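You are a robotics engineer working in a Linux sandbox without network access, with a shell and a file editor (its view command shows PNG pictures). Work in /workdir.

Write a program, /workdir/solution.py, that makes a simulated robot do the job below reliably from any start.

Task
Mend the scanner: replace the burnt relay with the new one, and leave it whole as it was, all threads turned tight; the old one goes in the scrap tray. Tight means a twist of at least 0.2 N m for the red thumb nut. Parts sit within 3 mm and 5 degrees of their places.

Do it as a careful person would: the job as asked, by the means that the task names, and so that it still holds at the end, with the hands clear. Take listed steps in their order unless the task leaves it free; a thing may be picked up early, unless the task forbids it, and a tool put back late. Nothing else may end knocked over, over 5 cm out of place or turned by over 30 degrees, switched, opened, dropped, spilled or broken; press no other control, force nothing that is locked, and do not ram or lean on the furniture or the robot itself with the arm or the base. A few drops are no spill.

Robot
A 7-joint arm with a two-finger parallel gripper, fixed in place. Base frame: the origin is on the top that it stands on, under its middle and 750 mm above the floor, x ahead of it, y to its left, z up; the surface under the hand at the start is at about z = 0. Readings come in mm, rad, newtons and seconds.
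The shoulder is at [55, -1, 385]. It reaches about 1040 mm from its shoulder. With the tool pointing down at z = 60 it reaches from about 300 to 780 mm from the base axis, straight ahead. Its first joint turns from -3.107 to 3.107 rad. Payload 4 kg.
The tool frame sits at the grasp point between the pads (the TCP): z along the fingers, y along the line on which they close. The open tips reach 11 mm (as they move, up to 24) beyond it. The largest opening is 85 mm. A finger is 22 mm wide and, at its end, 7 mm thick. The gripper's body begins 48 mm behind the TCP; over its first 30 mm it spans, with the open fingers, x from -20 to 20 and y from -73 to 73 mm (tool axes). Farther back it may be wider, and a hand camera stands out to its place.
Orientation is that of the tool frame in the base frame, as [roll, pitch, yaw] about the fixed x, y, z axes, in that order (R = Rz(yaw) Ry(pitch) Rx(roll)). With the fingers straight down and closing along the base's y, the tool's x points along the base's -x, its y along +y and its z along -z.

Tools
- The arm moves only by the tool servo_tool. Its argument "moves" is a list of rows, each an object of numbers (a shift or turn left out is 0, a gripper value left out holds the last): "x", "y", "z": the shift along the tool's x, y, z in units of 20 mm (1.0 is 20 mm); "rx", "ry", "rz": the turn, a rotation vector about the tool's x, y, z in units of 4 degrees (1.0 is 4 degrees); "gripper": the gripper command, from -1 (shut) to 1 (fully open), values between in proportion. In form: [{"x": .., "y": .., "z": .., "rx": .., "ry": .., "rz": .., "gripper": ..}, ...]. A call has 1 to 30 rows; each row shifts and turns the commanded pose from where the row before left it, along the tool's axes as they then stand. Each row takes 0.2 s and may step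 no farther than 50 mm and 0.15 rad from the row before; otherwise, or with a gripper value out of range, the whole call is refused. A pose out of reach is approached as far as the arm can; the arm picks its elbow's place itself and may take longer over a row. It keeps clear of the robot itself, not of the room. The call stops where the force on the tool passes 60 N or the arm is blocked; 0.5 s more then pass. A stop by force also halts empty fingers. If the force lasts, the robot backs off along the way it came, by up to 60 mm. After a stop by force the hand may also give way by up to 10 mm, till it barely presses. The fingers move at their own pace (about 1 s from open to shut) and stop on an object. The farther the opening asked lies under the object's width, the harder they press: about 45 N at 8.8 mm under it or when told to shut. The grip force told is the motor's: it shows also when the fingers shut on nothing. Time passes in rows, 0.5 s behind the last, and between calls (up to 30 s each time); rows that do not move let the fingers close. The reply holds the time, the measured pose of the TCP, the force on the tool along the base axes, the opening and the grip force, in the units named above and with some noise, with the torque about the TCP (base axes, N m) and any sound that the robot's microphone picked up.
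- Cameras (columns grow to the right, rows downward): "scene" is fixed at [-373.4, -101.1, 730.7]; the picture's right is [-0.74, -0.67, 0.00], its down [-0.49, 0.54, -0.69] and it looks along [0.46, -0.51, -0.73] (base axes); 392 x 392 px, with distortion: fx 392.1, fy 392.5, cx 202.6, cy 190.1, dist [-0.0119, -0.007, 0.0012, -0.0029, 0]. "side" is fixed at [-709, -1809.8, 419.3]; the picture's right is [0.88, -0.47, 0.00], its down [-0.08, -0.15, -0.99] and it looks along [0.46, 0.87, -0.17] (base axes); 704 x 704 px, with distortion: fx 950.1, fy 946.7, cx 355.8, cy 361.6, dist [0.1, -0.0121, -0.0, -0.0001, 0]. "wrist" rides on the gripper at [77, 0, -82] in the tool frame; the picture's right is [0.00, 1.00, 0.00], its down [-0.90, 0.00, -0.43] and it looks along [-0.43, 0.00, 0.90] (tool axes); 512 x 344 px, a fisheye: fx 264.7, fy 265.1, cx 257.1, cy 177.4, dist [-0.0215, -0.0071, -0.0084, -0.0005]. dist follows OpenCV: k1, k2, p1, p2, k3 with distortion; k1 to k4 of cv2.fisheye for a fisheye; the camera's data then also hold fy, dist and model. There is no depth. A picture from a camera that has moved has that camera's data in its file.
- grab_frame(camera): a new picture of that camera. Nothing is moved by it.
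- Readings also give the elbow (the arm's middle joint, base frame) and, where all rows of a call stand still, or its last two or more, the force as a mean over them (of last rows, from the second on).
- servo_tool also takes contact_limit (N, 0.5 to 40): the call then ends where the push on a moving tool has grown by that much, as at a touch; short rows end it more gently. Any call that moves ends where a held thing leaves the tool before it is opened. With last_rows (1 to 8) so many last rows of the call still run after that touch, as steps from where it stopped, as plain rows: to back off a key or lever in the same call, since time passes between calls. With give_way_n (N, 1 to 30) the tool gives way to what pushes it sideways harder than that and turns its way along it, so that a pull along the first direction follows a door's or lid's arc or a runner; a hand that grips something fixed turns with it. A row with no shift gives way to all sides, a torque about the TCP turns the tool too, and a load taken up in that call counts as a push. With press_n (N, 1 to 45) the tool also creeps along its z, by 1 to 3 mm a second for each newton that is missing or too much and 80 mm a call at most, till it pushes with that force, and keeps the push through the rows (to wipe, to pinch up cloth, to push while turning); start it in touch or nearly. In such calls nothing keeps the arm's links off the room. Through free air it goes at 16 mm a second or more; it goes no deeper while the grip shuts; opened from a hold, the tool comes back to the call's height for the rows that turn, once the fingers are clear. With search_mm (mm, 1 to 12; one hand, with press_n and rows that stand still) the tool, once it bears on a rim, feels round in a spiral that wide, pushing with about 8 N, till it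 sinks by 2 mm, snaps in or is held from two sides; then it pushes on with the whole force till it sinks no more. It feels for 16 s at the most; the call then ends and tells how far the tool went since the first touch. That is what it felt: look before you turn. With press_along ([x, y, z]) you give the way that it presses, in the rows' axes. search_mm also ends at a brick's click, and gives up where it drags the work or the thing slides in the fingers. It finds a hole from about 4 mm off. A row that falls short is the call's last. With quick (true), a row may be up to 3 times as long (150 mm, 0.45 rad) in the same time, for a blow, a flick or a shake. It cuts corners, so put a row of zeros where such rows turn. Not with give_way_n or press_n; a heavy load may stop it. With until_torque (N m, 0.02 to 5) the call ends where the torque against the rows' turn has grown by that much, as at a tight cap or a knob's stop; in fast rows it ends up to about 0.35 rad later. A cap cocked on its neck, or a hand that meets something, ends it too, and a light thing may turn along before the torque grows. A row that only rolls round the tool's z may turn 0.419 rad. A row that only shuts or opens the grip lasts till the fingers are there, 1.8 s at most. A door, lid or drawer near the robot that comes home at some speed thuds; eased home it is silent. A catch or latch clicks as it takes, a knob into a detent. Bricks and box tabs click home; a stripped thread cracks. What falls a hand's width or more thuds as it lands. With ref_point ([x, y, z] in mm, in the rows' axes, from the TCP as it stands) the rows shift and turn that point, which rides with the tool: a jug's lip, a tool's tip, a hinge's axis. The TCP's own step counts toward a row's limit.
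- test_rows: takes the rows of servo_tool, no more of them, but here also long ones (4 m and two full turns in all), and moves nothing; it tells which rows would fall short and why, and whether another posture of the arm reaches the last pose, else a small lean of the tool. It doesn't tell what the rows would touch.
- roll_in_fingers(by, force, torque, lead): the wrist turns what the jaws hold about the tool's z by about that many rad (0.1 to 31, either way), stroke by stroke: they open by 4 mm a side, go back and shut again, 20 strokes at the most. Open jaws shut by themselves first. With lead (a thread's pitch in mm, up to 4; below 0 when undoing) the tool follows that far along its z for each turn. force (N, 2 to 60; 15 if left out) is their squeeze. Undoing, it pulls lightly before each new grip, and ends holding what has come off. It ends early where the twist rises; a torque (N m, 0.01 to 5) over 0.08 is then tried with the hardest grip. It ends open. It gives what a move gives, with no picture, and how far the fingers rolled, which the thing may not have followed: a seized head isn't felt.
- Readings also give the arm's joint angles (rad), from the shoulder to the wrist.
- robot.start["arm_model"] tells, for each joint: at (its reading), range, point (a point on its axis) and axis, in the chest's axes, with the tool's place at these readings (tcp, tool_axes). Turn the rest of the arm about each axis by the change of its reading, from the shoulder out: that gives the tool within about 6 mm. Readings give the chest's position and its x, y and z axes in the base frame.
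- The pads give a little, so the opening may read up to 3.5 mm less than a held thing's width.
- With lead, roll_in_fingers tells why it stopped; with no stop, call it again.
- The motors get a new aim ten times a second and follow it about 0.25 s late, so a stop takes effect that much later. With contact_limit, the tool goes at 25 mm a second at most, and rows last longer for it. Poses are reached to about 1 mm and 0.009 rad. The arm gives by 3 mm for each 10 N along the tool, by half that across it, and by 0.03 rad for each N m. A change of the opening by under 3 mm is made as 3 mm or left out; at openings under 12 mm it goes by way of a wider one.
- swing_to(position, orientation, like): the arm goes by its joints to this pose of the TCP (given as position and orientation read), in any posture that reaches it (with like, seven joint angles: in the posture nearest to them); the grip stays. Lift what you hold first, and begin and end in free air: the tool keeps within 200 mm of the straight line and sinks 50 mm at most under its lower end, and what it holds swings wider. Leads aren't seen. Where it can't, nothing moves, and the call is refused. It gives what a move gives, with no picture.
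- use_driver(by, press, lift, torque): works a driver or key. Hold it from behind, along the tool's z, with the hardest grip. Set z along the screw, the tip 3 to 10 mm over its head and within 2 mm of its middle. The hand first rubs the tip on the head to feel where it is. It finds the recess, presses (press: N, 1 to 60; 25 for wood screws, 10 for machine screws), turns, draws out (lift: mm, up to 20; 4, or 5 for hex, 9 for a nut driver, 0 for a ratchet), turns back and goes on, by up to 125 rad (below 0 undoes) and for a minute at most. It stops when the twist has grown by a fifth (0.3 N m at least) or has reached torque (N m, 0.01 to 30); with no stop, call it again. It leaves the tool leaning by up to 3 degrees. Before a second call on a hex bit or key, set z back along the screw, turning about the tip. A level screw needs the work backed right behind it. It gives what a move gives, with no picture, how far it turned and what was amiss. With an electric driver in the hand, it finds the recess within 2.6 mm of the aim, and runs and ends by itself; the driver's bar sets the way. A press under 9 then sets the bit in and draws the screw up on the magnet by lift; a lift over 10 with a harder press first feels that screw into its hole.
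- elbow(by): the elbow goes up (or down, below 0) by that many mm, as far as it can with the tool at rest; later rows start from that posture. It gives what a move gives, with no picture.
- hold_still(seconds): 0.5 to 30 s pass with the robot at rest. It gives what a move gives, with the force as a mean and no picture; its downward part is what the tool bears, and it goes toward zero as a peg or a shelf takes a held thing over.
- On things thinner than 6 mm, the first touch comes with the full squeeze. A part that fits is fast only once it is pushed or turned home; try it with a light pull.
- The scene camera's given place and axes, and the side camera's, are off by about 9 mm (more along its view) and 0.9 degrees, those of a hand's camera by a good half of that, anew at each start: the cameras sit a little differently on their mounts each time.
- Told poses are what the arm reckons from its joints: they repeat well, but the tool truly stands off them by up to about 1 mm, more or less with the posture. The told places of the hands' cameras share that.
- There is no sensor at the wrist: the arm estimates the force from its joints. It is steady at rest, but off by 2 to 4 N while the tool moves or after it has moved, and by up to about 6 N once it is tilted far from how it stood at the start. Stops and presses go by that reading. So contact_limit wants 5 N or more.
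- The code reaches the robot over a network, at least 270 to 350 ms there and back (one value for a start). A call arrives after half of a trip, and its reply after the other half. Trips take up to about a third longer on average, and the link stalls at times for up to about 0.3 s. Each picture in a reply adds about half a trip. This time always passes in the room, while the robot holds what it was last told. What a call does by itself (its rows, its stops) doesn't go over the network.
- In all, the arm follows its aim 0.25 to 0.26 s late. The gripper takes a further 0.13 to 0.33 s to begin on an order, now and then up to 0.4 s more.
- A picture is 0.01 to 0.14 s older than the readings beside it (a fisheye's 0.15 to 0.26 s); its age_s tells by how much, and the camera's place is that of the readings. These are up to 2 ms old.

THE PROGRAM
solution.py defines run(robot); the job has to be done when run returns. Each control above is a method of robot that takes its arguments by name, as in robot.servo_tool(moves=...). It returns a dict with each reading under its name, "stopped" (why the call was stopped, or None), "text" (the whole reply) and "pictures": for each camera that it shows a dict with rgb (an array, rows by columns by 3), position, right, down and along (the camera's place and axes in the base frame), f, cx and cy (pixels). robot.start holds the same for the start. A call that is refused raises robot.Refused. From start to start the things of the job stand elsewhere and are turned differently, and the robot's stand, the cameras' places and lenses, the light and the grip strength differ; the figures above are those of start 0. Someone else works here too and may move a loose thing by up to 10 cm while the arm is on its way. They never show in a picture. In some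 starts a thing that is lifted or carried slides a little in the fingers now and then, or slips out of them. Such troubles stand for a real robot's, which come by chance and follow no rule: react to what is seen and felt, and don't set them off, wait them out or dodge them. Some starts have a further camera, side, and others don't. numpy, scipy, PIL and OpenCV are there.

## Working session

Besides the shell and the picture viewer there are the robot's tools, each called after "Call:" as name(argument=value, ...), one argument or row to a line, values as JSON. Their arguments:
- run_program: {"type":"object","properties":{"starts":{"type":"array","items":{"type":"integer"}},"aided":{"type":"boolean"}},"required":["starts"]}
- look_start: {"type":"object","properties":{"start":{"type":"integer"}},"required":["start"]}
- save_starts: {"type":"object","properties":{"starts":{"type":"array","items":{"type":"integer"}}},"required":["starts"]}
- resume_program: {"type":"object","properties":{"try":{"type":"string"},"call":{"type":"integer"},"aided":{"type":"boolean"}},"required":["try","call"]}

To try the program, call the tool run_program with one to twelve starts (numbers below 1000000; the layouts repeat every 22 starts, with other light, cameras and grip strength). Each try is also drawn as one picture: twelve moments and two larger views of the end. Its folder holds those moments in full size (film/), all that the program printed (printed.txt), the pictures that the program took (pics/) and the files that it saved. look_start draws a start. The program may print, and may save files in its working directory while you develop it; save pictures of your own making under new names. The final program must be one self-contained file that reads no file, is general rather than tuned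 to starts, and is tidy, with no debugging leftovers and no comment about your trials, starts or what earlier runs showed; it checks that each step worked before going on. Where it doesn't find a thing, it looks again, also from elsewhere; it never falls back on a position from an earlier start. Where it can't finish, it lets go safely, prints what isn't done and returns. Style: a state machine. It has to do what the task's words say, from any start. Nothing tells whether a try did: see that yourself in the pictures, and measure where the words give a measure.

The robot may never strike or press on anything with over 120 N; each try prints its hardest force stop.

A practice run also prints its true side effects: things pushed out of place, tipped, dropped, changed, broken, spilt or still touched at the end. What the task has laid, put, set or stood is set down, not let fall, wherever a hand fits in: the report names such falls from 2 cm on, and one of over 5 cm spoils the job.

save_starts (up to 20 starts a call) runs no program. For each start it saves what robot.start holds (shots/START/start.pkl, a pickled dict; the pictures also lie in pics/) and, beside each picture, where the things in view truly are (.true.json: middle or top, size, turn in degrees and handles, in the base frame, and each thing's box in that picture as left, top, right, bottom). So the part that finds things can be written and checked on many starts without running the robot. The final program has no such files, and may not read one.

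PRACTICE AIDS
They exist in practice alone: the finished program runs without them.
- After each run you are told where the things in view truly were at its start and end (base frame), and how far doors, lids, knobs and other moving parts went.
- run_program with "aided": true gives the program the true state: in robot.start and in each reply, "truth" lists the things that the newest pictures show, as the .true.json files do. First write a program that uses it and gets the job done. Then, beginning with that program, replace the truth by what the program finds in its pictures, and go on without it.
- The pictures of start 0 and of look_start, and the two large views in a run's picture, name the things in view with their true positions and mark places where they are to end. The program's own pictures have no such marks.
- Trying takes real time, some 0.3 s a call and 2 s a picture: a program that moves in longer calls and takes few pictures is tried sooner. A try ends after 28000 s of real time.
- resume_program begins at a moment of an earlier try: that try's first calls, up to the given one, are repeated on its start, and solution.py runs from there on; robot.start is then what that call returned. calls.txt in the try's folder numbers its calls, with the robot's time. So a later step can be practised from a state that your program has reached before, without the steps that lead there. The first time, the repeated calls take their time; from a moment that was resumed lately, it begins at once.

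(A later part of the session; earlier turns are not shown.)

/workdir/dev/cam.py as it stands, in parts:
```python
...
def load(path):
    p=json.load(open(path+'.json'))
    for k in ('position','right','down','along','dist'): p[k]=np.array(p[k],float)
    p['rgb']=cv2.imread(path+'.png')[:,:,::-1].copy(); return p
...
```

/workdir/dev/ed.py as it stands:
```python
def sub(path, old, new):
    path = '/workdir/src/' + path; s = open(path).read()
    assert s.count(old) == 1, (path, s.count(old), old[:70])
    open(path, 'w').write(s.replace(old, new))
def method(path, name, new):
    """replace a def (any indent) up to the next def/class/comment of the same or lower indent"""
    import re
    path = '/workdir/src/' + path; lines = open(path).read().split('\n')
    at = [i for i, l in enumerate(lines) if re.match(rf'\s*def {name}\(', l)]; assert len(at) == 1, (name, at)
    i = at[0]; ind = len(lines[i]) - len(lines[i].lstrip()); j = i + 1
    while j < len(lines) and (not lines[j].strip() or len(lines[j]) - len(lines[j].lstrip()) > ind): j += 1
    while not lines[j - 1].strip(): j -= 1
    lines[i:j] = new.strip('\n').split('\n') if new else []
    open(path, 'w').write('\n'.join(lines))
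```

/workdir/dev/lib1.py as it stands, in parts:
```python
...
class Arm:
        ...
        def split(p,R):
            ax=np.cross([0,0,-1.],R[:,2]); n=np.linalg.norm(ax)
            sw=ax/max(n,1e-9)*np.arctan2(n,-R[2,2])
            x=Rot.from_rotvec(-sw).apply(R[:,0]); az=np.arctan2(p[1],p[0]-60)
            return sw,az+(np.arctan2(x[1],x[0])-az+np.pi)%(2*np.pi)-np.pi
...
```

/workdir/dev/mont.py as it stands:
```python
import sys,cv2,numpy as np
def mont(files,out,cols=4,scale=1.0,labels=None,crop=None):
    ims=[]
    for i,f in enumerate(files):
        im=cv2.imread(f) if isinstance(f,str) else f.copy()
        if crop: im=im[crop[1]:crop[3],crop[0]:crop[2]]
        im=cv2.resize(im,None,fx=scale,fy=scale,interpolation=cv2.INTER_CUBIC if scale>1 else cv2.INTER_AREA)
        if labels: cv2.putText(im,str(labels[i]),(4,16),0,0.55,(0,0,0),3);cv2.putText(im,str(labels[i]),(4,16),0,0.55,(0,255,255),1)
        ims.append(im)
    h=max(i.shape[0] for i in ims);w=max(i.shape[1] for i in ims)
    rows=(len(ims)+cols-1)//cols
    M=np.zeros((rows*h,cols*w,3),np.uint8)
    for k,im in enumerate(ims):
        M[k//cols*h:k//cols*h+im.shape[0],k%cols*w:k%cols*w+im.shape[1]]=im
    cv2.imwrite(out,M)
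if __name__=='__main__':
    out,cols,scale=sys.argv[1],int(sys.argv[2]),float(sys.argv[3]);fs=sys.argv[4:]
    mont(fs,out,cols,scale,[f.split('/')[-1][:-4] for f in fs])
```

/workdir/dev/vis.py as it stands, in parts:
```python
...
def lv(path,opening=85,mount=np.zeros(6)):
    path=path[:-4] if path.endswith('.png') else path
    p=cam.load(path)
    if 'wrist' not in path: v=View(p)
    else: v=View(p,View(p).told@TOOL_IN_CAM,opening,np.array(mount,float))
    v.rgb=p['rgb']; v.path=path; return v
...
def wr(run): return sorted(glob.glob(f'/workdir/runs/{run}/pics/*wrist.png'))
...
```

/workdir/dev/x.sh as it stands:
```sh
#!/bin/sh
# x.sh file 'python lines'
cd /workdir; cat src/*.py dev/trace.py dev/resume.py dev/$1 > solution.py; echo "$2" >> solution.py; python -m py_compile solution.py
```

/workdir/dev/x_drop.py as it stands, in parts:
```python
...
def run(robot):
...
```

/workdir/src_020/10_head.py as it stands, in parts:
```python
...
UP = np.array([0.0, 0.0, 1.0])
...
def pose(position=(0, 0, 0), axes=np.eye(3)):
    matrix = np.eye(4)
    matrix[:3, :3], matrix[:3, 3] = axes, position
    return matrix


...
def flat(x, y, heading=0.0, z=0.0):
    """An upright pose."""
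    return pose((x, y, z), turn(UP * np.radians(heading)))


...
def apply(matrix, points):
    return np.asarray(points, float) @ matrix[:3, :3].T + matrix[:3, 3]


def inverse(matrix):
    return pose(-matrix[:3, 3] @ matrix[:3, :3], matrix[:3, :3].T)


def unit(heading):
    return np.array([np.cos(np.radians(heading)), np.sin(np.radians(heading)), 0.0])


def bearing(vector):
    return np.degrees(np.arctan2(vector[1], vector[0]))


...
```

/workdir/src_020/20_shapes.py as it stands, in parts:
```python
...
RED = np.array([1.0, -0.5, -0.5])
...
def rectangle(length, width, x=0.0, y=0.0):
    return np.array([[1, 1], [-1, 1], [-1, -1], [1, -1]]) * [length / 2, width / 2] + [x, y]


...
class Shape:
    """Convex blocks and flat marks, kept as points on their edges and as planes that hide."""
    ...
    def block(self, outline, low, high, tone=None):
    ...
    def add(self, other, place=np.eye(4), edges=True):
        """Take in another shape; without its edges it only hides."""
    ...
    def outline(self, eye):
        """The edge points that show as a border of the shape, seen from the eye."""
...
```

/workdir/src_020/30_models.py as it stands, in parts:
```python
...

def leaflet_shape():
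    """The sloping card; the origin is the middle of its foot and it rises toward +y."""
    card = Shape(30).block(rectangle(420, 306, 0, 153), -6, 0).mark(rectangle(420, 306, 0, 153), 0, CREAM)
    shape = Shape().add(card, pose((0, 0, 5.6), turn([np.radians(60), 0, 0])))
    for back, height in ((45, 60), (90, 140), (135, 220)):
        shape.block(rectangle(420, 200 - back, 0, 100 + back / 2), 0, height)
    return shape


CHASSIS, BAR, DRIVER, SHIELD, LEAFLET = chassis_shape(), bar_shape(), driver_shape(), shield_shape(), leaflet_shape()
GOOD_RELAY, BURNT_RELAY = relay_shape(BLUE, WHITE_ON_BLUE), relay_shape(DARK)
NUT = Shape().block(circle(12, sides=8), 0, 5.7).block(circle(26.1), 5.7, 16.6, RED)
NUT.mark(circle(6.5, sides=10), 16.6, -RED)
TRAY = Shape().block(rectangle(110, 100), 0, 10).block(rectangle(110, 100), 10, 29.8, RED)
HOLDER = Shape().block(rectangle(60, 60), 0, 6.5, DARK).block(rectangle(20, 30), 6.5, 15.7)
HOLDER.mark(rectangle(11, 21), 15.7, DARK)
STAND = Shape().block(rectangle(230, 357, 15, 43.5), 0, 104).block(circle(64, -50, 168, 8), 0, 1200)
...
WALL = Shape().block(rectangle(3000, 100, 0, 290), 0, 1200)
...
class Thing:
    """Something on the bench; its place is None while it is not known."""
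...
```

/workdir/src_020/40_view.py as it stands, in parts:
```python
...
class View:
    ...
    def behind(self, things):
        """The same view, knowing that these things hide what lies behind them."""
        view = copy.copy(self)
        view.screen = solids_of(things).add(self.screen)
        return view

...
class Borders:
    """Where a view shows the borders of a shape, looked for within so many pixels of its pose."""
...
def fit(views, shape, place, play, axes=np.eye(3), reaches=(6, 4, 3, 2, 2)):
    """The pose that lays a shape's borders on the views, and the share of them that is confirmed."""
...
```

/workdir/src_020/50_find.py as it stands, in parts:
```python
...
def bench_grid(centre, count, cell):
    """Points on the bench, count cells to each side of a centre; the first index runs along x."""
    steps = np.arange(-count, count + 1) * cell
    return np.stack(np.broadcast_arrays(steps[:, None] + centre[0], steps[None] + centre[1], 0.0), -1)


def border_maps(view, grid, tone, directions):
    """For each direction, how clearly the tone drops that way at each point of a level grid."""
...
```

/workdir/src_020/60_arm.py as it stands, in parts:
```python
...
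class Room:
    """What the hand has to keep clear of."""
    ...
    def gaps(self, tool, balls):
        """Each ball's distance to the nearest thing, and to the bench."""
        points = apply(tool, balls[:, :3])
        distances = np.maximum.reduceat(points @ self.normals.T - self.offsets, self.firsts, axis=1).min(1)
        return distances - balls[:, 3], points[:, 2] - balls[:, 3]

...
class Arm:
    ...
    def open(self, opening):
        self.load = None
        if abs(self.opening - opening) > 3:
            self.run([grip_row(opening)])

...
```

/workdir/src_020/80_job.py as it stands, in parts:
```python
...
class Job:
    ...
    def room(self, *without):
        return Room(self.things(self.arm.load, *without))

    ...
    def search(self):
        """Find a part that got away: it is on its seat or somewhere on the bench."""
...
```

```bash
cd /workdir && cat > dev/cases.py <<'EOF'
exec(open('/workdir/dev/vis.py').read())
SHAPES={'stand':STAND,'wall':WALL,'scanner':CHASSIS,'leaflet':LEAFLET,'scrap tray':TRAY,'relay holder':HOLDER,'shield plate':SHIELD,'driver board':DRIVER,'hold-down bar':BAR,'relay':GOOD_RELAY,'burnt relay':BURNT_RELAY,'new relay':GOOD_RELAY,'first thumb nut':NUT,'second thumb nut':NUT}
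def case(path):
    c=pickle.load(open(path,'rb')); run=path.split('/')[-2]; files=wr(run)
    off=0 if os.path.basename(files[0]).startswith('000') else -1
    c['views']=[lv(files[n+off],c['opening'],c['mount']) for n in c['pics']]
    c['known']=[Thing(n,SHAPES[n],p) for n,p,w in c['things']]; c['shape']=SHAPES[c['part']]; c['tag']=run[:3]+'_'+path.split('_')[-1][:-4]
    return c
EOF
cat > /tmp/v.py <<'EOF'
exec(open('/workdir/dev/cases.py').read())
cs=[case(p) for p in sorted(glob.glob('/workdir/runs/021_*/case_*.pkl'))]
ims=[np.hstack([v.rgb[20:290,70:440,::-1] for v in c['views']]) for c in cs]
cv2.imwrite('/tmp/o.png',np.vstack(ims))
EOF
python /tmp/v.py
```

```text
(no output)
```

View /tmp/o.png

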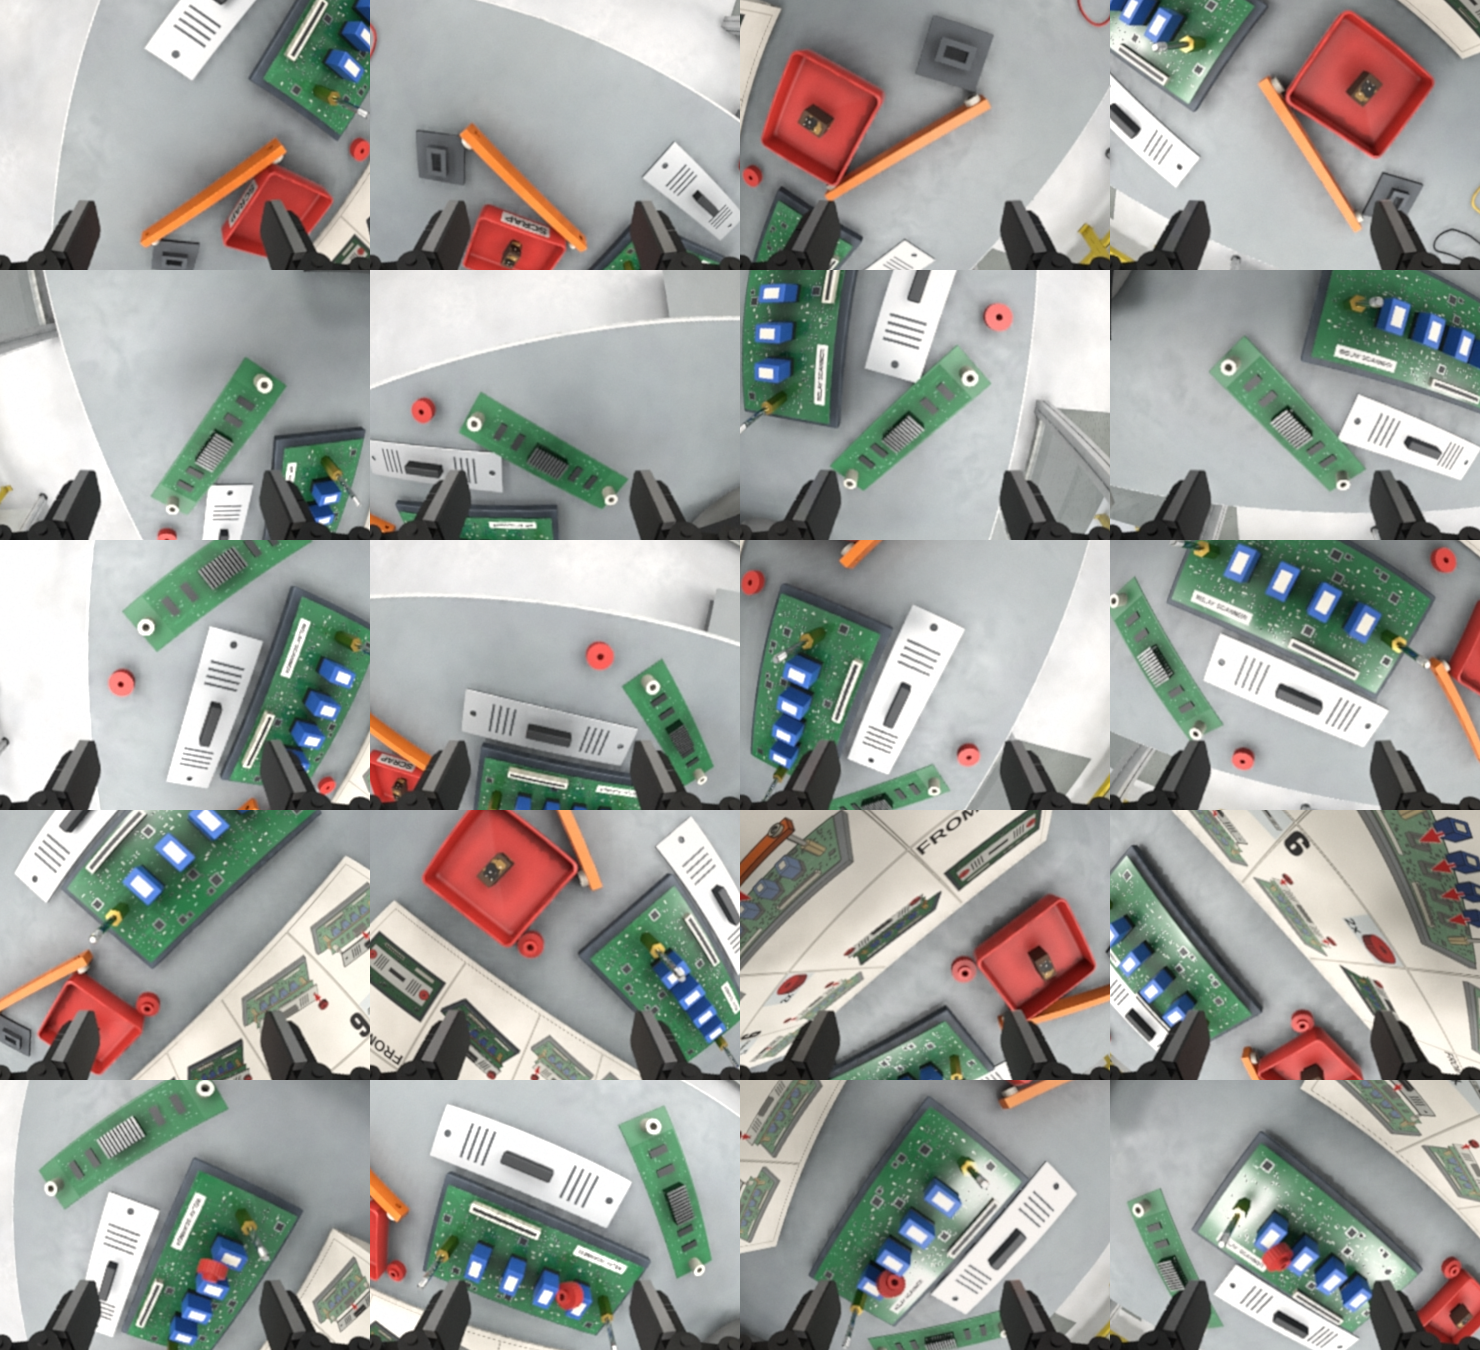

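```bash
cd /workdir && dev/x.sh x_drop.py "SEED=2; PLAN=[(2,(0,-150),120,-80,0),(3,None,130,30,-40),(4,(-30,-35),150,0,10),(1,(10,30),165,10,0)]"
```

```text
(no output)
```

Call:
resume_program(
  try="020_start19",
  call=241,
)

```text
start 19: the program ran to its end; ended at 562 s after 2 calls; force stops 0; side effects: rs bar is still touched; picture: runs/022_start19/film.png
truly, at the start (base frame, mm): relay scanner middle [411.0, -110.0, 54.0], turned -8.0 degrees; orange hold-down bar middle [411.0, -110.0, 63.0], turned -8.0 degrees; driver board middle [411.0, -110.0, 81.0], turned -8.0 degrees; shield plate middle [411.0, -110.0, 101.0], turned -8.0 degrees; blue relay middle [357.0, -103.0, 39.0], turned -8.0 degrees; blue relay middle [393.0, -108.0, 39.0], turned -8.0 degrees; new relay middle [571.0, -275.0, 8.0], turned 45.0 degrees; blue relay middle [464.0, -118.0, 39.0], turned -8.0 degrees; red thumb nut middle [324.0, -98.0, 103.0], turned -8.0 degrees; red thumb nut middle [498.0, -123.0, 103.0], turned -8.0 degrees; burnt relay middle [429.0, -113.0, 39.0], turned -8.0 degrees; scrap tray top [648.0, -87.0, 4.0], turned -3.0 degrees; scanner leaflet middle [526.0, 109.0, 133.0], turned -2.0 degrees
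truly, at the end (base frame, mm): relay scanner middle [411.0, -111.0, 54.0], turned -8.0 degrees; orange hold-down bar middle [427.0, 19.0, 121.0], turned -31.0 degrees; driver board middle [268.0, -240.0, 10.0], turned -45.0 degrees; shield plate middle [437.0, -239.0, 10.0], turned -15.0 degrees; blue relay middle [357.0, -103.0, 39.0], turned -8.0 degrees; blue relay middle [393.0, -108.0, 39.0], turned -8.0 degrees; new relay middle [429.0, -113.0, 39.0], turned -8.0 degrees; blue relay middle [464.0, -118.0, 39.0], turned -8.0 degrees; red thumb nut middle [405.0, -311.0, 8.0], turned -14.0 degrees; red thumb nut middle [532.0, -23.0, 8.0], turned -20.0 degrees; burnt relay middle [648.0, -88.0, 20.0], turned -9.0 degrees; scrap tray top [648.0, -87.0, 4.0], turned -3.0 degrees; scanner leaflet middle [527.0, 127.0, 133.0], turned -5.0 degrees; scrap tray middle [648.0, -87.0, 15.0], turned -3.0 degrees; relay holder middle [764.0, -178.0, 8.0], turned 11.0 degrees
hold-down bar the arm was stopped: stopped in row 9: the arm was blocked (hand on something outside); the commanded pose is now the measured one
first thumb nut no clear way
second thumb nut no clear way
driver board no clear way
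```

```bash
cd /workdir && dev/x.sh x_drop.py "SEED=3; PLAN=[(2,(0,-55),160,-10,0),(3,None,150,10,-20),(4,None,100,0,60),(0,(10,22),165,10,0)]"
```

```text
(no output)
```

Call:
resume_program(
  try="020_start19",
  call=241,
)

```text
start 19: the program ran to its end; ended at 735 s after 89 calls; force stops 0; side effects: none; picture: runs/023_start19/film.png
truly, at the start (base frame, mm): relay scanner middle [411.0, -110.0, 54.0], turned -8.0 degrees; orange hold-down bar middle [411.0, -110.0, 63.0], turned -8.0 degrees; driver board middle [411.0, -110.0, 81.0], turned -8.0 degrees; shield plate middle [411.0, -110.0, 101.0], turned -8.0 degrees; blue relay middle [357.0, -103.0, 39.0], turned -8.0 degrees; blue relay middle [393.0, -108.0, 39.0], turned -8.0 degrees; new relay middle [571.0, -275.0, 8.0], turned 45.0 degrees; blue relay middle [464.0, -118.0, 39.0], turned -8.0 degrees; red thumb nut middle [324.0, -98.0, 103.0], turned -8.0 degrees; red thumb nut middle [498.0, -123.0, 103.0], turned -8.0 degrees; burnt relay middle [429.0, -113.0, 39.0], turned -8.0 degrees; scrap tray top [648.0, -87.0, 4.0], turned -3.0 degrees; scanner leaflet middle [526.0, 109.0, 133.0], turned -2.0 degrees
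truly, at the end (base frame, mm): relay scanner middle [411.0, -111.0, 54.0], turned -8.0 degrees; orange hold-down bar middle [402.0, -15.0, 8.0], turned -4.0 degrees; driver board middle [268.0, -240.0, 10.0], turned -45.0 degrees; shield plate middle [401.0, -162.0, 48.0], turned -56.0 degrees; blue relay middle [357.0, -103.0, 39.0], turned -8.0 degrees; blue relay middle [393.0, -108.0, 39.0], turned -8.0 degrees; new relay middle [429.0, -113.0, 39.0], turned -8.0 degrees; blue relay middle [464.0, -118.0, 39.0], turned -8.0 degrees; red thumb nut middle [431.0, -341.0, 12.0], turned 42.0 degrees; red thumb nut middle [526.0, -27.0, 8.0], turned -144.0 degrees; burnt relay middle [648.0, -88.0, 20.0], turned -9.0 degrees; scrap tray top [648.0, -87.0, 4.0], turned -3.0 degrees; scanner leaflet middle [526.0, 109.0, 133.0], turned -2.0 degrees; scrap tray middle [648.0, -87.0, 15.0], turned -3.0 degrees; relay holder middle [764.0, -178.0, 8.0], turned 11.0 degrees
```

```bash
cd /workdir && dev/x.sh x_drop.py "SEED=2; PLAN=[(2,(0,170),120,-80,0),(3,None,130,30,-40),(4,(-30,-35),150,0,10),(1,(10,20),165,10,0)]"
```

```text
(no output)
```

Call:
resume_program(
  try="020_start19",
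  call=241,
)

```text
start 19: the program ran to its end; ended at 707 s after 73 calls; force stops 0; side effects: rs bar on the floor; picture: runs/024_start19/film.png
truly, at the start (base frame, mm): relay scanner middle [411.0, -110.0, 54.0], turned -8.0 degrees; orange hold-down bar middle [411.0, -110.0, 63.0], turned -8.0 degrees; driver board middle [411.0, -110.0, 81.0], turned -8.0 degrees; shield plate middle [411.0, -110.0, 101.0], turned -8.0 degrees; blue relay middle [357.0, -103.0, 39.0], turned -8.0 degrees; blue relay middle [393.0, -108.0, 39.0], turned -8.0 degrees; new relay middle [571.0, -275.0, 8.0], turned 45.0 degrees; blue relay middle [464.0, -118.0, 39.0], turned -8.0 degrees; red thumb nut middle [324.0, -98.0, 103.0], turned -8.0 degrees; red thumb nut middle [498.0, -123.0, 103.0], turned -8.0 degrees; burnt relay middle [429.0, -113.0, 39.0], turned -8.0 degrees; scrap tray top [648.0, -87.0, 4.0], turned -3.0 degrees; scanner leaflet middle [526.0, 109.0, 133.0], turned -2.0 degrees
truly, at the end (base frame, mm): relay scanner middle [411.0, -111.0, 54.0], turned -8.0 degrees; orange hold-down bar middle [487.0, -203.0, -697.0], turned 107.0 degrees; driver board middle [377.0, -213.0, 24.0], turned -7.0 degrees; shield plate middle [437.0, -239.0, 10.0], turned -15.0 degrees; blue relay middle [357.0, -103.0, 39.0], turned -8.0 degrees; blue relay middle [393.0, -108.0, 39.0], turned -8.0 degrees; new relay middle [429.0, -113.0, 39.0], turned -8.0 degrees; blue relay middle [464.0, -118.0, 39.0], turned -8.0 degrees; red thumb nut middle [405.0, -311.0, 8.0], turned -14.0 degrees; red thumb nut middle [460.0, -28.0, 8.0], turned -107.0 degrees; burnt relay middle [648.0, -88.0, 20.0], turned -9.0 degrees; scrap tray top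 [648.0, -87.0, 4.0], turned -3.0 degrees; scanner leaflet middle [526.0, 109.0, 133.0], turned -2.0 degrees; scrap tray middle [648.0, -87.0, 15.0], turned -3.0 degrees; relay holder middle [764.0, -178.0, 8.0], turned 11.0 degrees
second thumb nut the fingers did not get down round the second thumb nut
```

```bash
cd /workdir && cat > /tmp/v.py <<'EOF'
exec(open('/workdir/dev/cases.py').read())
cs=[case(p) for p in sorted(glob.glob('/workdir/runs/02[34]_*/case_*.pkl'))]
ims=[np.hstack([c['views'][k].rgb[20:290,70:440,::-1] for k in (1,3)]) for c in cs]
cv2.imwrite('/tmp/o.png',np.hstack([np.vstack(ims[:4]),np.vstack(ims[4:8])]))
EOF
python /tmp/v.py
```

```text
Traceback (most recent call last):
  File "/tmp/v.py", line 4, in <module>
    cv2.imwrite('/tmp/o.png',np.hstack([np.vstack(ims[:4]),np.vstack(ims[4:8])]))
                             ~~~~~~~~~^^^^^^^^^^^^^^^^^^^^^^^^^^^^^^^^^^^^^^^^^^
ValueError: all the input array dimensions except for the concatenation axis must match exactly, but along dimension 0, the array at index 0 has size 1080 and the array at index 1 has size 810
```

View /tmp/o.png

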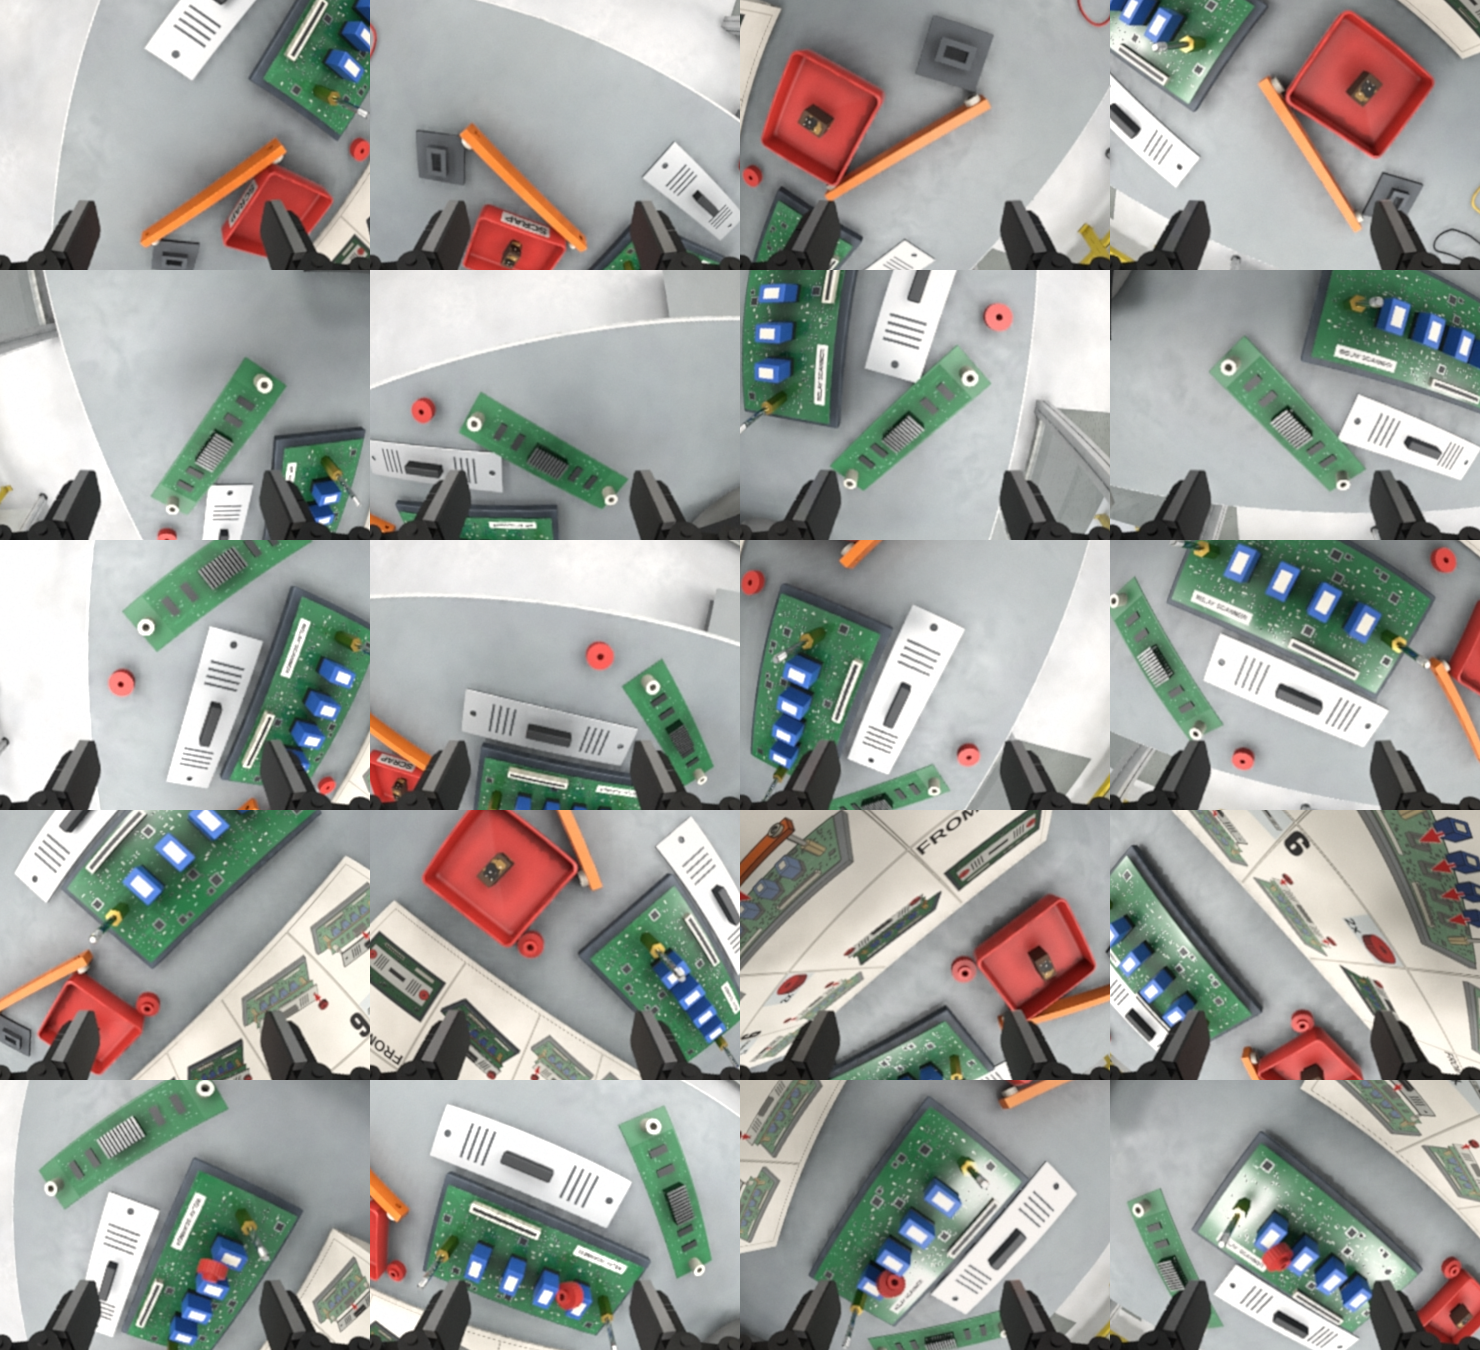

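```bash
cd /workdir && cat > /tmp/e2.py <<'EOF'
exec(open('/workdir/dev/ed.py').read())
method('30_models.py', 'resting', '''
def resting(shape, roll, pitch=0.0):
    """A shape's pose on the bench after a turn about x and then y, with its middle over the origin."""
    axes = Rotation.from_euler('xy', [roll, pitch], degrees=True).as_matrix()
    shift = -axes @ shape.middle
    return pose((*shift[:2], -(shape.corners @ axes[2]).min()), axes)


def tumbles(shape):
    """All the ways in which a fallen part may be tilted."""
    pitches = np.arange(-45, 46, 7.5) if np.ptp(shape.corners) > 100 else np.arange(-67.5, 91, 22.5)
    return [resting(shape, roll, pitch) for roll in np.arange(0, 181, 22.5) for pitch in pitches]
''')
sub('30_models.py', '''TRAY = Shape().block(rectangle(110, 100), 0, 10).block(rectangle(110, 100), 10, 29.8, RED)
''', '''TRAY = tray_shape()
''')
sub('30_models.py', '''def leaflet_shape():''', '''def tray_shape():
    shape = Shape().block(rectangle(110, 100), 0, 4)
    for side in (-1, 1):
        shape.block(rectangle(4, 100, side * 53), 4, 29.8).block(rectangle(110, 4, 0, side * 48), 4, 29.8)
    shape.edges = Shape().block(rectangle(110, 100), 10, 29.8, RED).edges
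    return shape


def leaflet_shape():''')
method('50_find.py', 'guesses', '''
def borders_from_above(shape, count):
    """Some points on the borders that a shape shows from above, their outward bearings and their tones."""
    rows = np.vstack([shape.outline(400 * unit(side) + 1000 * UP) for side in range(45, 360, 90)])
    rows = rows[np.abs(rows[:, 1, 2]) < 0.9]
    rows = rows[np.linspace(0, len(rows) - 1, count).astype(int)]
    normals = np.cross(rows[:, 1], UP)
    return rows[:, 0], bearing(normals.T * np.sign((normals * rows[:, 2]).sum(1))), list(map(tuple, rows[:, 5]))


def guesses(views, shape, rests, centre, span, ceiling=0.0, directions=24):
    """The likeliest poses of a shape within a span of a centre, by a vote of its edges.

    Each rest is tried at every heading, and raised off the bench up to the ceiling.
    """
    size = np.linalg.norm(shape.edges[:, 0] - shape.middle, axis=1).max()
    cell = max(min(size / 12, 4.0), span / 130, 2.5 if ceiling else 1.0)
    borders = [borders_from_above(Shape().add(shape, rest), 60 if ceiling else 90) for rest in rests]
    reach = max(np.linalg.norm(points[:, :2], axis=1).max() for points, _, _ in borders)
    inner, rim, rises = int(span / cell), int(reach / cell) + 1, np.arange(0, int(ceiling / cell) + 1, 2)
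    grid, width = bench_grid(centre, inner + rim, cell), 2 * inner + 1

    @functools.cache
    def plane(level, tone):
        maps = sum(border_maps(view, grid + UP * level * cell, np.array(tone), directions) for view in views)
        return (maps * 255 / len(views)).astype(np.uint8)

    @functools.cache
    def stack(level, tone):
        return np.stack([plane(level + rise, tone) for rise in rises], 1)

    found = []
    for rest, (points, outward, tones) in zip(rests, borders):
        stacks = [stack(round(z / cell), tone) for z, tone in zip(points[:, 2], tones)]
        best, best_heading = np.zeros((2, len(rises), width, width), np.int16)
        for heading in range(0, 360, int(np.degrees(2 * cell / reach)) or 1):
            cells = np.round(apply(flat(0, 0, heading), points)[:, :2] / cell).astype(int) + rim
            ways = np.round((outward + heading) * directions / 360).astype(int) % directions
            score = np.zeros_like(best)
            for maps, way, (i, j) in zip(stacks, ways, cells):
                score += maps[way, :, i:i + width, j:j + width]
            best_heading[score > best] = heading
            best = np.maximum(best, score)
        top = best.max(0)
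        peaks = np.argwhere((top == cv2.dilate(top, np.ones((9, 9)))) & (top > 10 * len(points)))
        for i, j in peaks[np.argsort(-top[tuple(peaks.T)])[:40]]:
            k = best[:, i, j].argmax()
            found.append((top[i, j], flat(*grid[i + rim, j + rim, :2], best_heading[k, i, j], rises[k] * cell) @ rest))
    return [place for _, place in sorted(found, key=lambda guess: -guess[0])]
''')
EOF
python /tmp/e2.py && cat > /tmp/t.py <<'EOF'
exec(open('/workdir/dev/cases.py').read())
import time
out={}
for p in sorted(glob.glob('/workdir/runs/02[134]_*/case_*.pkl'))[int(sys.argv[1])::2]:
    c=case(p); sh=c['shape']; views=[v.behind(c['known']) for v in c['views']]; room=Room(c['known'])
    balls=np.column_stack([sh.edges[::3,0],np.zeros(len(sh.edges[::3]))])
    t=time.time(); g=guesses(views,sh,tumbles(sh),apply(c['last'],sh.middle),130,100); t1=time.time()-t
    ok=list(itertools.islice((x for x in g if room.gaps(x,balls)[0].min()>-7),60))
    t=time.time(); f=[fit(views,sh,x,[10]*6,reaches=(8,6,4,3,2,2)) for x in ok]; t2=time.time()-t
    o=np.argsort([-q for _,q in f])
    print(c['tag'],c['part'],f'{t1:.0f}s {t2:.0f}s',len(g))
    for i in o[:3]: print('    ',i,f'q{f[i][1]:.2f}',apply(f[i][0],sh.middle),f[i][0][2,:3],f'gap {np.min(room.gaps(f[i][0],balls)):.1f}')
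    out[p]=f
pickle.dump(out,open(f'/tmp/g{sys.argv[1]}.pkl','wb'))
EOF
(OMP_NUM_THREADS=1 python /tmp/t.py 0 > /tmp/a.txt 2>&1 & OMP_NUM_THREADS=1 python /tmp/t.py 1 > /tmp/b.txt 2>&1; wait); cat /tmp/a.txt /tmp/b.txt
```

```text
021_0 hold-down bar 26s 10s 2204
     21 q0.93 [ 655.23 -174.87   12.52] [-0.  1. -0.] gap 1.1
     4 q0.93 [ 655.23 -174.87   12.52] [-0.  1. -0.] gap 1.1
     22 q0.93 [ 655.23 -174.87   12.52] [-0.  1. -0.] gap 1.1
Traceback (most recent call last):
  File "/tmp/t.py", line 7, in <module>
    t=time.time(); g=guesses(views,sh,tumbles(sh),apply(c['last'],sh.middle),130,100); t1=time.time()-t
                     ~~~~~~~^^^^^^^^^^^^^^^^^^^^^^^^^^^^^^^^^^^^^^^^^^^^^^^^^^^^^^^^^
  File "/workdir/src/50_find.py", line 37, in guesses
    borders = [borders_from_above(Shape().add(shape, rest), 60 if ceiling else 90) for rest in rests]
               ~~~~~~~~~~~~~~~~~~^^^^^^^^^^^^^^^^^^^^^^^^^^^^^^^^^^^^^^^^^^^^^^^^^
  File "/workdir/src/50_find.py", line 25, in borders_from_above
    rows = rows[np.linspace(0, len(rows) - 1, count).astype(int)]
           ~~~~^^^^^^^^^^^^^^^^^^^^^^^^^^^^^^^^^^^^^^^^^^^^^^^^^^
IndexError: index 0 is out of bounds for axis 0 with size 0
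021_1 driver board 30s 10s 1980
     18 q0.93 [ 284.23 -225.25   -5.65] [-0.    0.08 -1.  ] gap -16.6
     30 q0.93 [ 284.23 -225.25   -5.64] [ 0.   -0.08 -1.  ] gap -16.6
     16 q0.93 [ 284.23 -225.25   -5.65] [-0.    0.08 -1.  ] gap -16.6
021_3 first thumb nut 10s 5s 2880
     0 q0.90 [579.46 -44.1   10.3 ] [ 0.03  0.07 -1.  ] gap 1.1
     1 q0.90 [579.46 -44.1   10.3 ] [-0.07  0.03 -1.  ] gap 1.1
     3 q0.90 [579.38 -44.32  10.31] [-0.02  0.01 -1.  ] gap 1.7
023_0 hold-down bar 22s 8s 2512
     38 q0.95 [401.77 -15.81  10.12] [0. 0. 1.] gap 1.9
     40 q0.95 [401.77 -15.81  10.12] [-0. -0.  1.] gap 1.9
     6 q0.95 [401.77 -15.81  10.11] [-0. -0.  1.] gap 1.9
023_2 second thumb nut 10s 6s 2880
     33 q0.84 [ 430.67 -341.52   14.09] [ 0.73  0.68 -0.01] gap 1.0
     57 q0.84 [ 430.67 -341.49   14.1 ] [-1.    0.01 -0.  ] gap 1.0
     37 q0.84 [ 430.66 -341.51   14.1 ] [-0.96  0.28 -0.01] gap 1.1
024_0 hold-down bar 22s 8s 2058
     25 q0.93 [ 367.48 -317.23    6.43] [-0.06 -0.05 -1.  ] gap -1.8
     36 q0.93 [ 367.47 -317.22    6.43] [-0.06 -0.05 -1.  ] gap -1.7
     0 q0.93 [ 367.48 -317.23    6.42] [ 0.06  0.05 -1.  ] gap -1.8
024_3 driver board 25s 8s 2484
     48 q0.90 [ 379.91 -214.05    7.54] [ 0.14  0.03 -0.99] gap -16.1
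     3 q0.90 [ 379.9  -214.05    7.53] [ 0.14  0.03 -0.99] gap -16.2
     8 q0.90 [ 379.91 -214.05    7.54] [ 0.14  0.03 -0.99] gap -16.2
```

```bash
cd /workdir && cat runs/0{16,20}_*/log.txt | grep -E 'locate .* spot<look_closely|fit .* make_sure_of' | awk '{split($0,a," q"); q=substr(a[2],1,4); print $1"_"$2, q}' | sort | awk '{n[$1]++; v[$1]=v[$1]" "$2} END{for(k in n){split(v[k],a," "); printf "%s n=%d: ", k, n[k]; for(i=1;i<=9&&i<=n[k];i++) printf "%s ",a[i]; print "... med", a[int(n[k]/2)+1]}}' | sort
cat > /tmp/t.py <<'EOF'
exec(open('/workdir/dev/cases.py').read())
for run in sorted(os.listdir('/workdir/runs')):
    if not run.startswith('020'): continue
    st=pickle.load(open(f'/workdir/runs/{run}/states.pkl','rb')); files=wr(run); line_=run+' '
    log=open(f'/workdir/runs/{run}/log.txt').read()
    for pic,name,mount,things in st:
        if name!='mount': continue
        held=[t for t in things if t[2]=='held'][0]
        m=re.search(rf'pic {pic+2} measure_in_hand<mount op([\d.]+)\n(?:.*\n)*?\s+in hand .* at \[(.*)\]',log)
        if not m: continue
        v=lv(files[pic+2],float(m[1]),mount); a=[float(x) for x in m[2].split()]
        place=pose(a[:3],Rotation.from_euler('xyz',a[3:],degrees=True).as_matrix())
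        sc=[t[1] for t in things if t[0]=='scanner'][0]; shape=Shape().add(CHASSIS)
        for n,p,w in things:
            if w=='fitted': shape.add(SHAPES[n],inverse(sc)@p,SHAPES[n] is GOOD_RELAY)
        v=v.behind([Thing(n,SHAPES[n],p) for n,p,w in things if w=='loose']+[Thing('h',SHAPES[held[0]],place)])
        p,q=fit([v],shape,sc,[3,3,0,0,0,2]); moved=np.linalg.norm(apply(p,CHASSIS.corners)-apply(sc,CHASSIS.corners),axis=1).max()
        line_+=f'{held[0][:3]} q{q:.2f} m{moved:.1f} n{len(Borders(v,shape,p,2).points)} | '
    print(line_)
EOF
python /tmp/t.py
```

```text
fit_BAR n=38: 0.95 0.95 0.96 0.96 0.96 0.96 0.96 0.96 0.97 ... med 0.97
fit_DRIVER n=35: 0.01 0.67 0.71 0.73 0.73 0.74 0.76 0.78 0.79 ... med 0.86
fit_GOOD_RELAY n=97: 0.64 0.64 0.66 0.67 0.70 0.72 0.72 0.72 0.72 ... med 0.85
fit_NUT n=64: 0.90 0.90 0.91 0.91 0.91 0.92 0.92 0.92 0.93 ... med 0.97
fit_SHIELD n=31: 0.79 0.83 0.84 0.84 0.87 0.87 0.88 0.89 0.90 ... med 0.93
fit_TRAY n=22: 0.45 0.47 0.56 0.64 0.64 0.65 0.66 0.66 0.67 ... med 0.67
fit_shape n=137: 0.69 0.71 0.72 0.72 0.72 0.73 0.73 0.74 0.74 ... med 0.85
locate_BAR n=40: 0.14 0.14 0.14 0.14 0.15 0.16 0.49 0.61 0.63 ... med 0.75
locate_DRIVER n=23: 0.68 0.70 0.80 0.80 0.81 0.82 0.82 0.84 0.84 ... med 0.85
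locate_GOOD_RELAY n=134: 0.71 0.72 0.72 0.73 0.74 0.76 0.76 0.76 0.80 ... med 0.88
locate_NUT n=43: 0.82 0.83 0.84 0.85 0.85 0.85 0.86 0.86 0.89 ... med 0.94
locate_SHIELD n=20: 0.89 0.89 0.90 0.90 0.92 0.92 0.92 0.92 0.93 ... med 0.94
locate_TRAY n=22: 0.64 0.66 0.69 0.70 0.71 0.73 0.74 0.75 0.75 ... med 0.76
020_start14 new q0.84 m0.7 n243 | hol q0.74 m0.4 n118 | dri q0.75 m0.3 n107 | shi q0.05 m1.1 n56 | fir q0.68 m0.5 n83 | sec q0.70 m0.4 n85 | 
020_start15 new q0.81 m0.8 n243 | hol q0.71 m0.9 n119 | dri q0.64 m0.4 n106 | shi q0.19 m1.9 n56 | fir q0.88 m0.3 n98 | sec q0.98 m0.6 n93 | 
020_start16 new q0.86 m0.3 n246 | hol q0.78 m0.5 n120 | dri q0.62 m0.6 n56 | shi q0.00 m0.0 n55 | fir q0.99 m0.2 n42 | sec q0.74 m1.2 n81 | 
020_start17 new q0.85 m0.6 n244 | hol q0.81 m0.3 n118 | dri q0.87 m8.1 n52 | dri q0.74 m0.3 n106 | shi q0.05 m1.5 n58 | fir q0.83 m0.3 n80 | sec q0.81 m0.6 n78 | sec q0.79 m0.6 n81 | sec q0.81 m1.4 n81 | 
020_start18 new q0.85 m0.7 n243 | hol q0.83 m0.4 n121 | dri q0.73 m0.3 n107 | shi q0.54 m0.5 n107 | shi q0.48 m0.4 n97 | fir q0.85 m0.5 n82 | sec q0.86 m0.4 n78 | 
020_start19 new q0.83 m0.4 n243 | hol q0.79 m0.2 n118 | dri q0.80 m0.5 n104 | shi q0.67 m1.3 n55 | fir q0.79 m1.0 n82 | sec q0.76 m0.9 n82 | 
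020_start20 new q0.87 m0.7 n246 | hol q0.78 m0.5 n117 | dri q0.71 m0.5 n103 | shi q0.00 m0.0 n55 | fir q0.88 m0.5 n80 | sec q0.82 m0.5 n42 | 
020_start21 hol q0.80 m0.4 n119 | dri q0.87 m0.2 n56 | shi q0.04 m1.3 n56 | fir q0.81 m0.7 n41 | sec q0.70 m0.3 n78 | 
020_start22 new q0.84 m0.4 n244 | hol q0.73 m0.6 n115 | dri q0.88 m0.2 n100 | shi q0.00 m0.0 n54 | fir q0.94 m0.5 n80 | sec q0.98 m0.4 n68 | 
020_start24 new q0.88 m0.2 n243 | hol q0.84 m0.3 n118 | dri q0.60 m0.4 n107 | shi q0.05 m1.3 n56 | fir q0.88 m0.4 n82 | sec q0.84 m0.9 n82 | 
020_start33 new q0.86 m0.5 n243 | hol q0.75 m0.4 n117 | dri q0.71 m0.3 n102 | shi q0.41 m1.6 n53 | fir q0.69 m0.6 n77 | sec q0.98 m0.3 n74 | 
020_start34 new q0.84 m0.4 n245 | hol q0.78 m0.2 n117 | hol q0.77 m0.2 n114 | 
```

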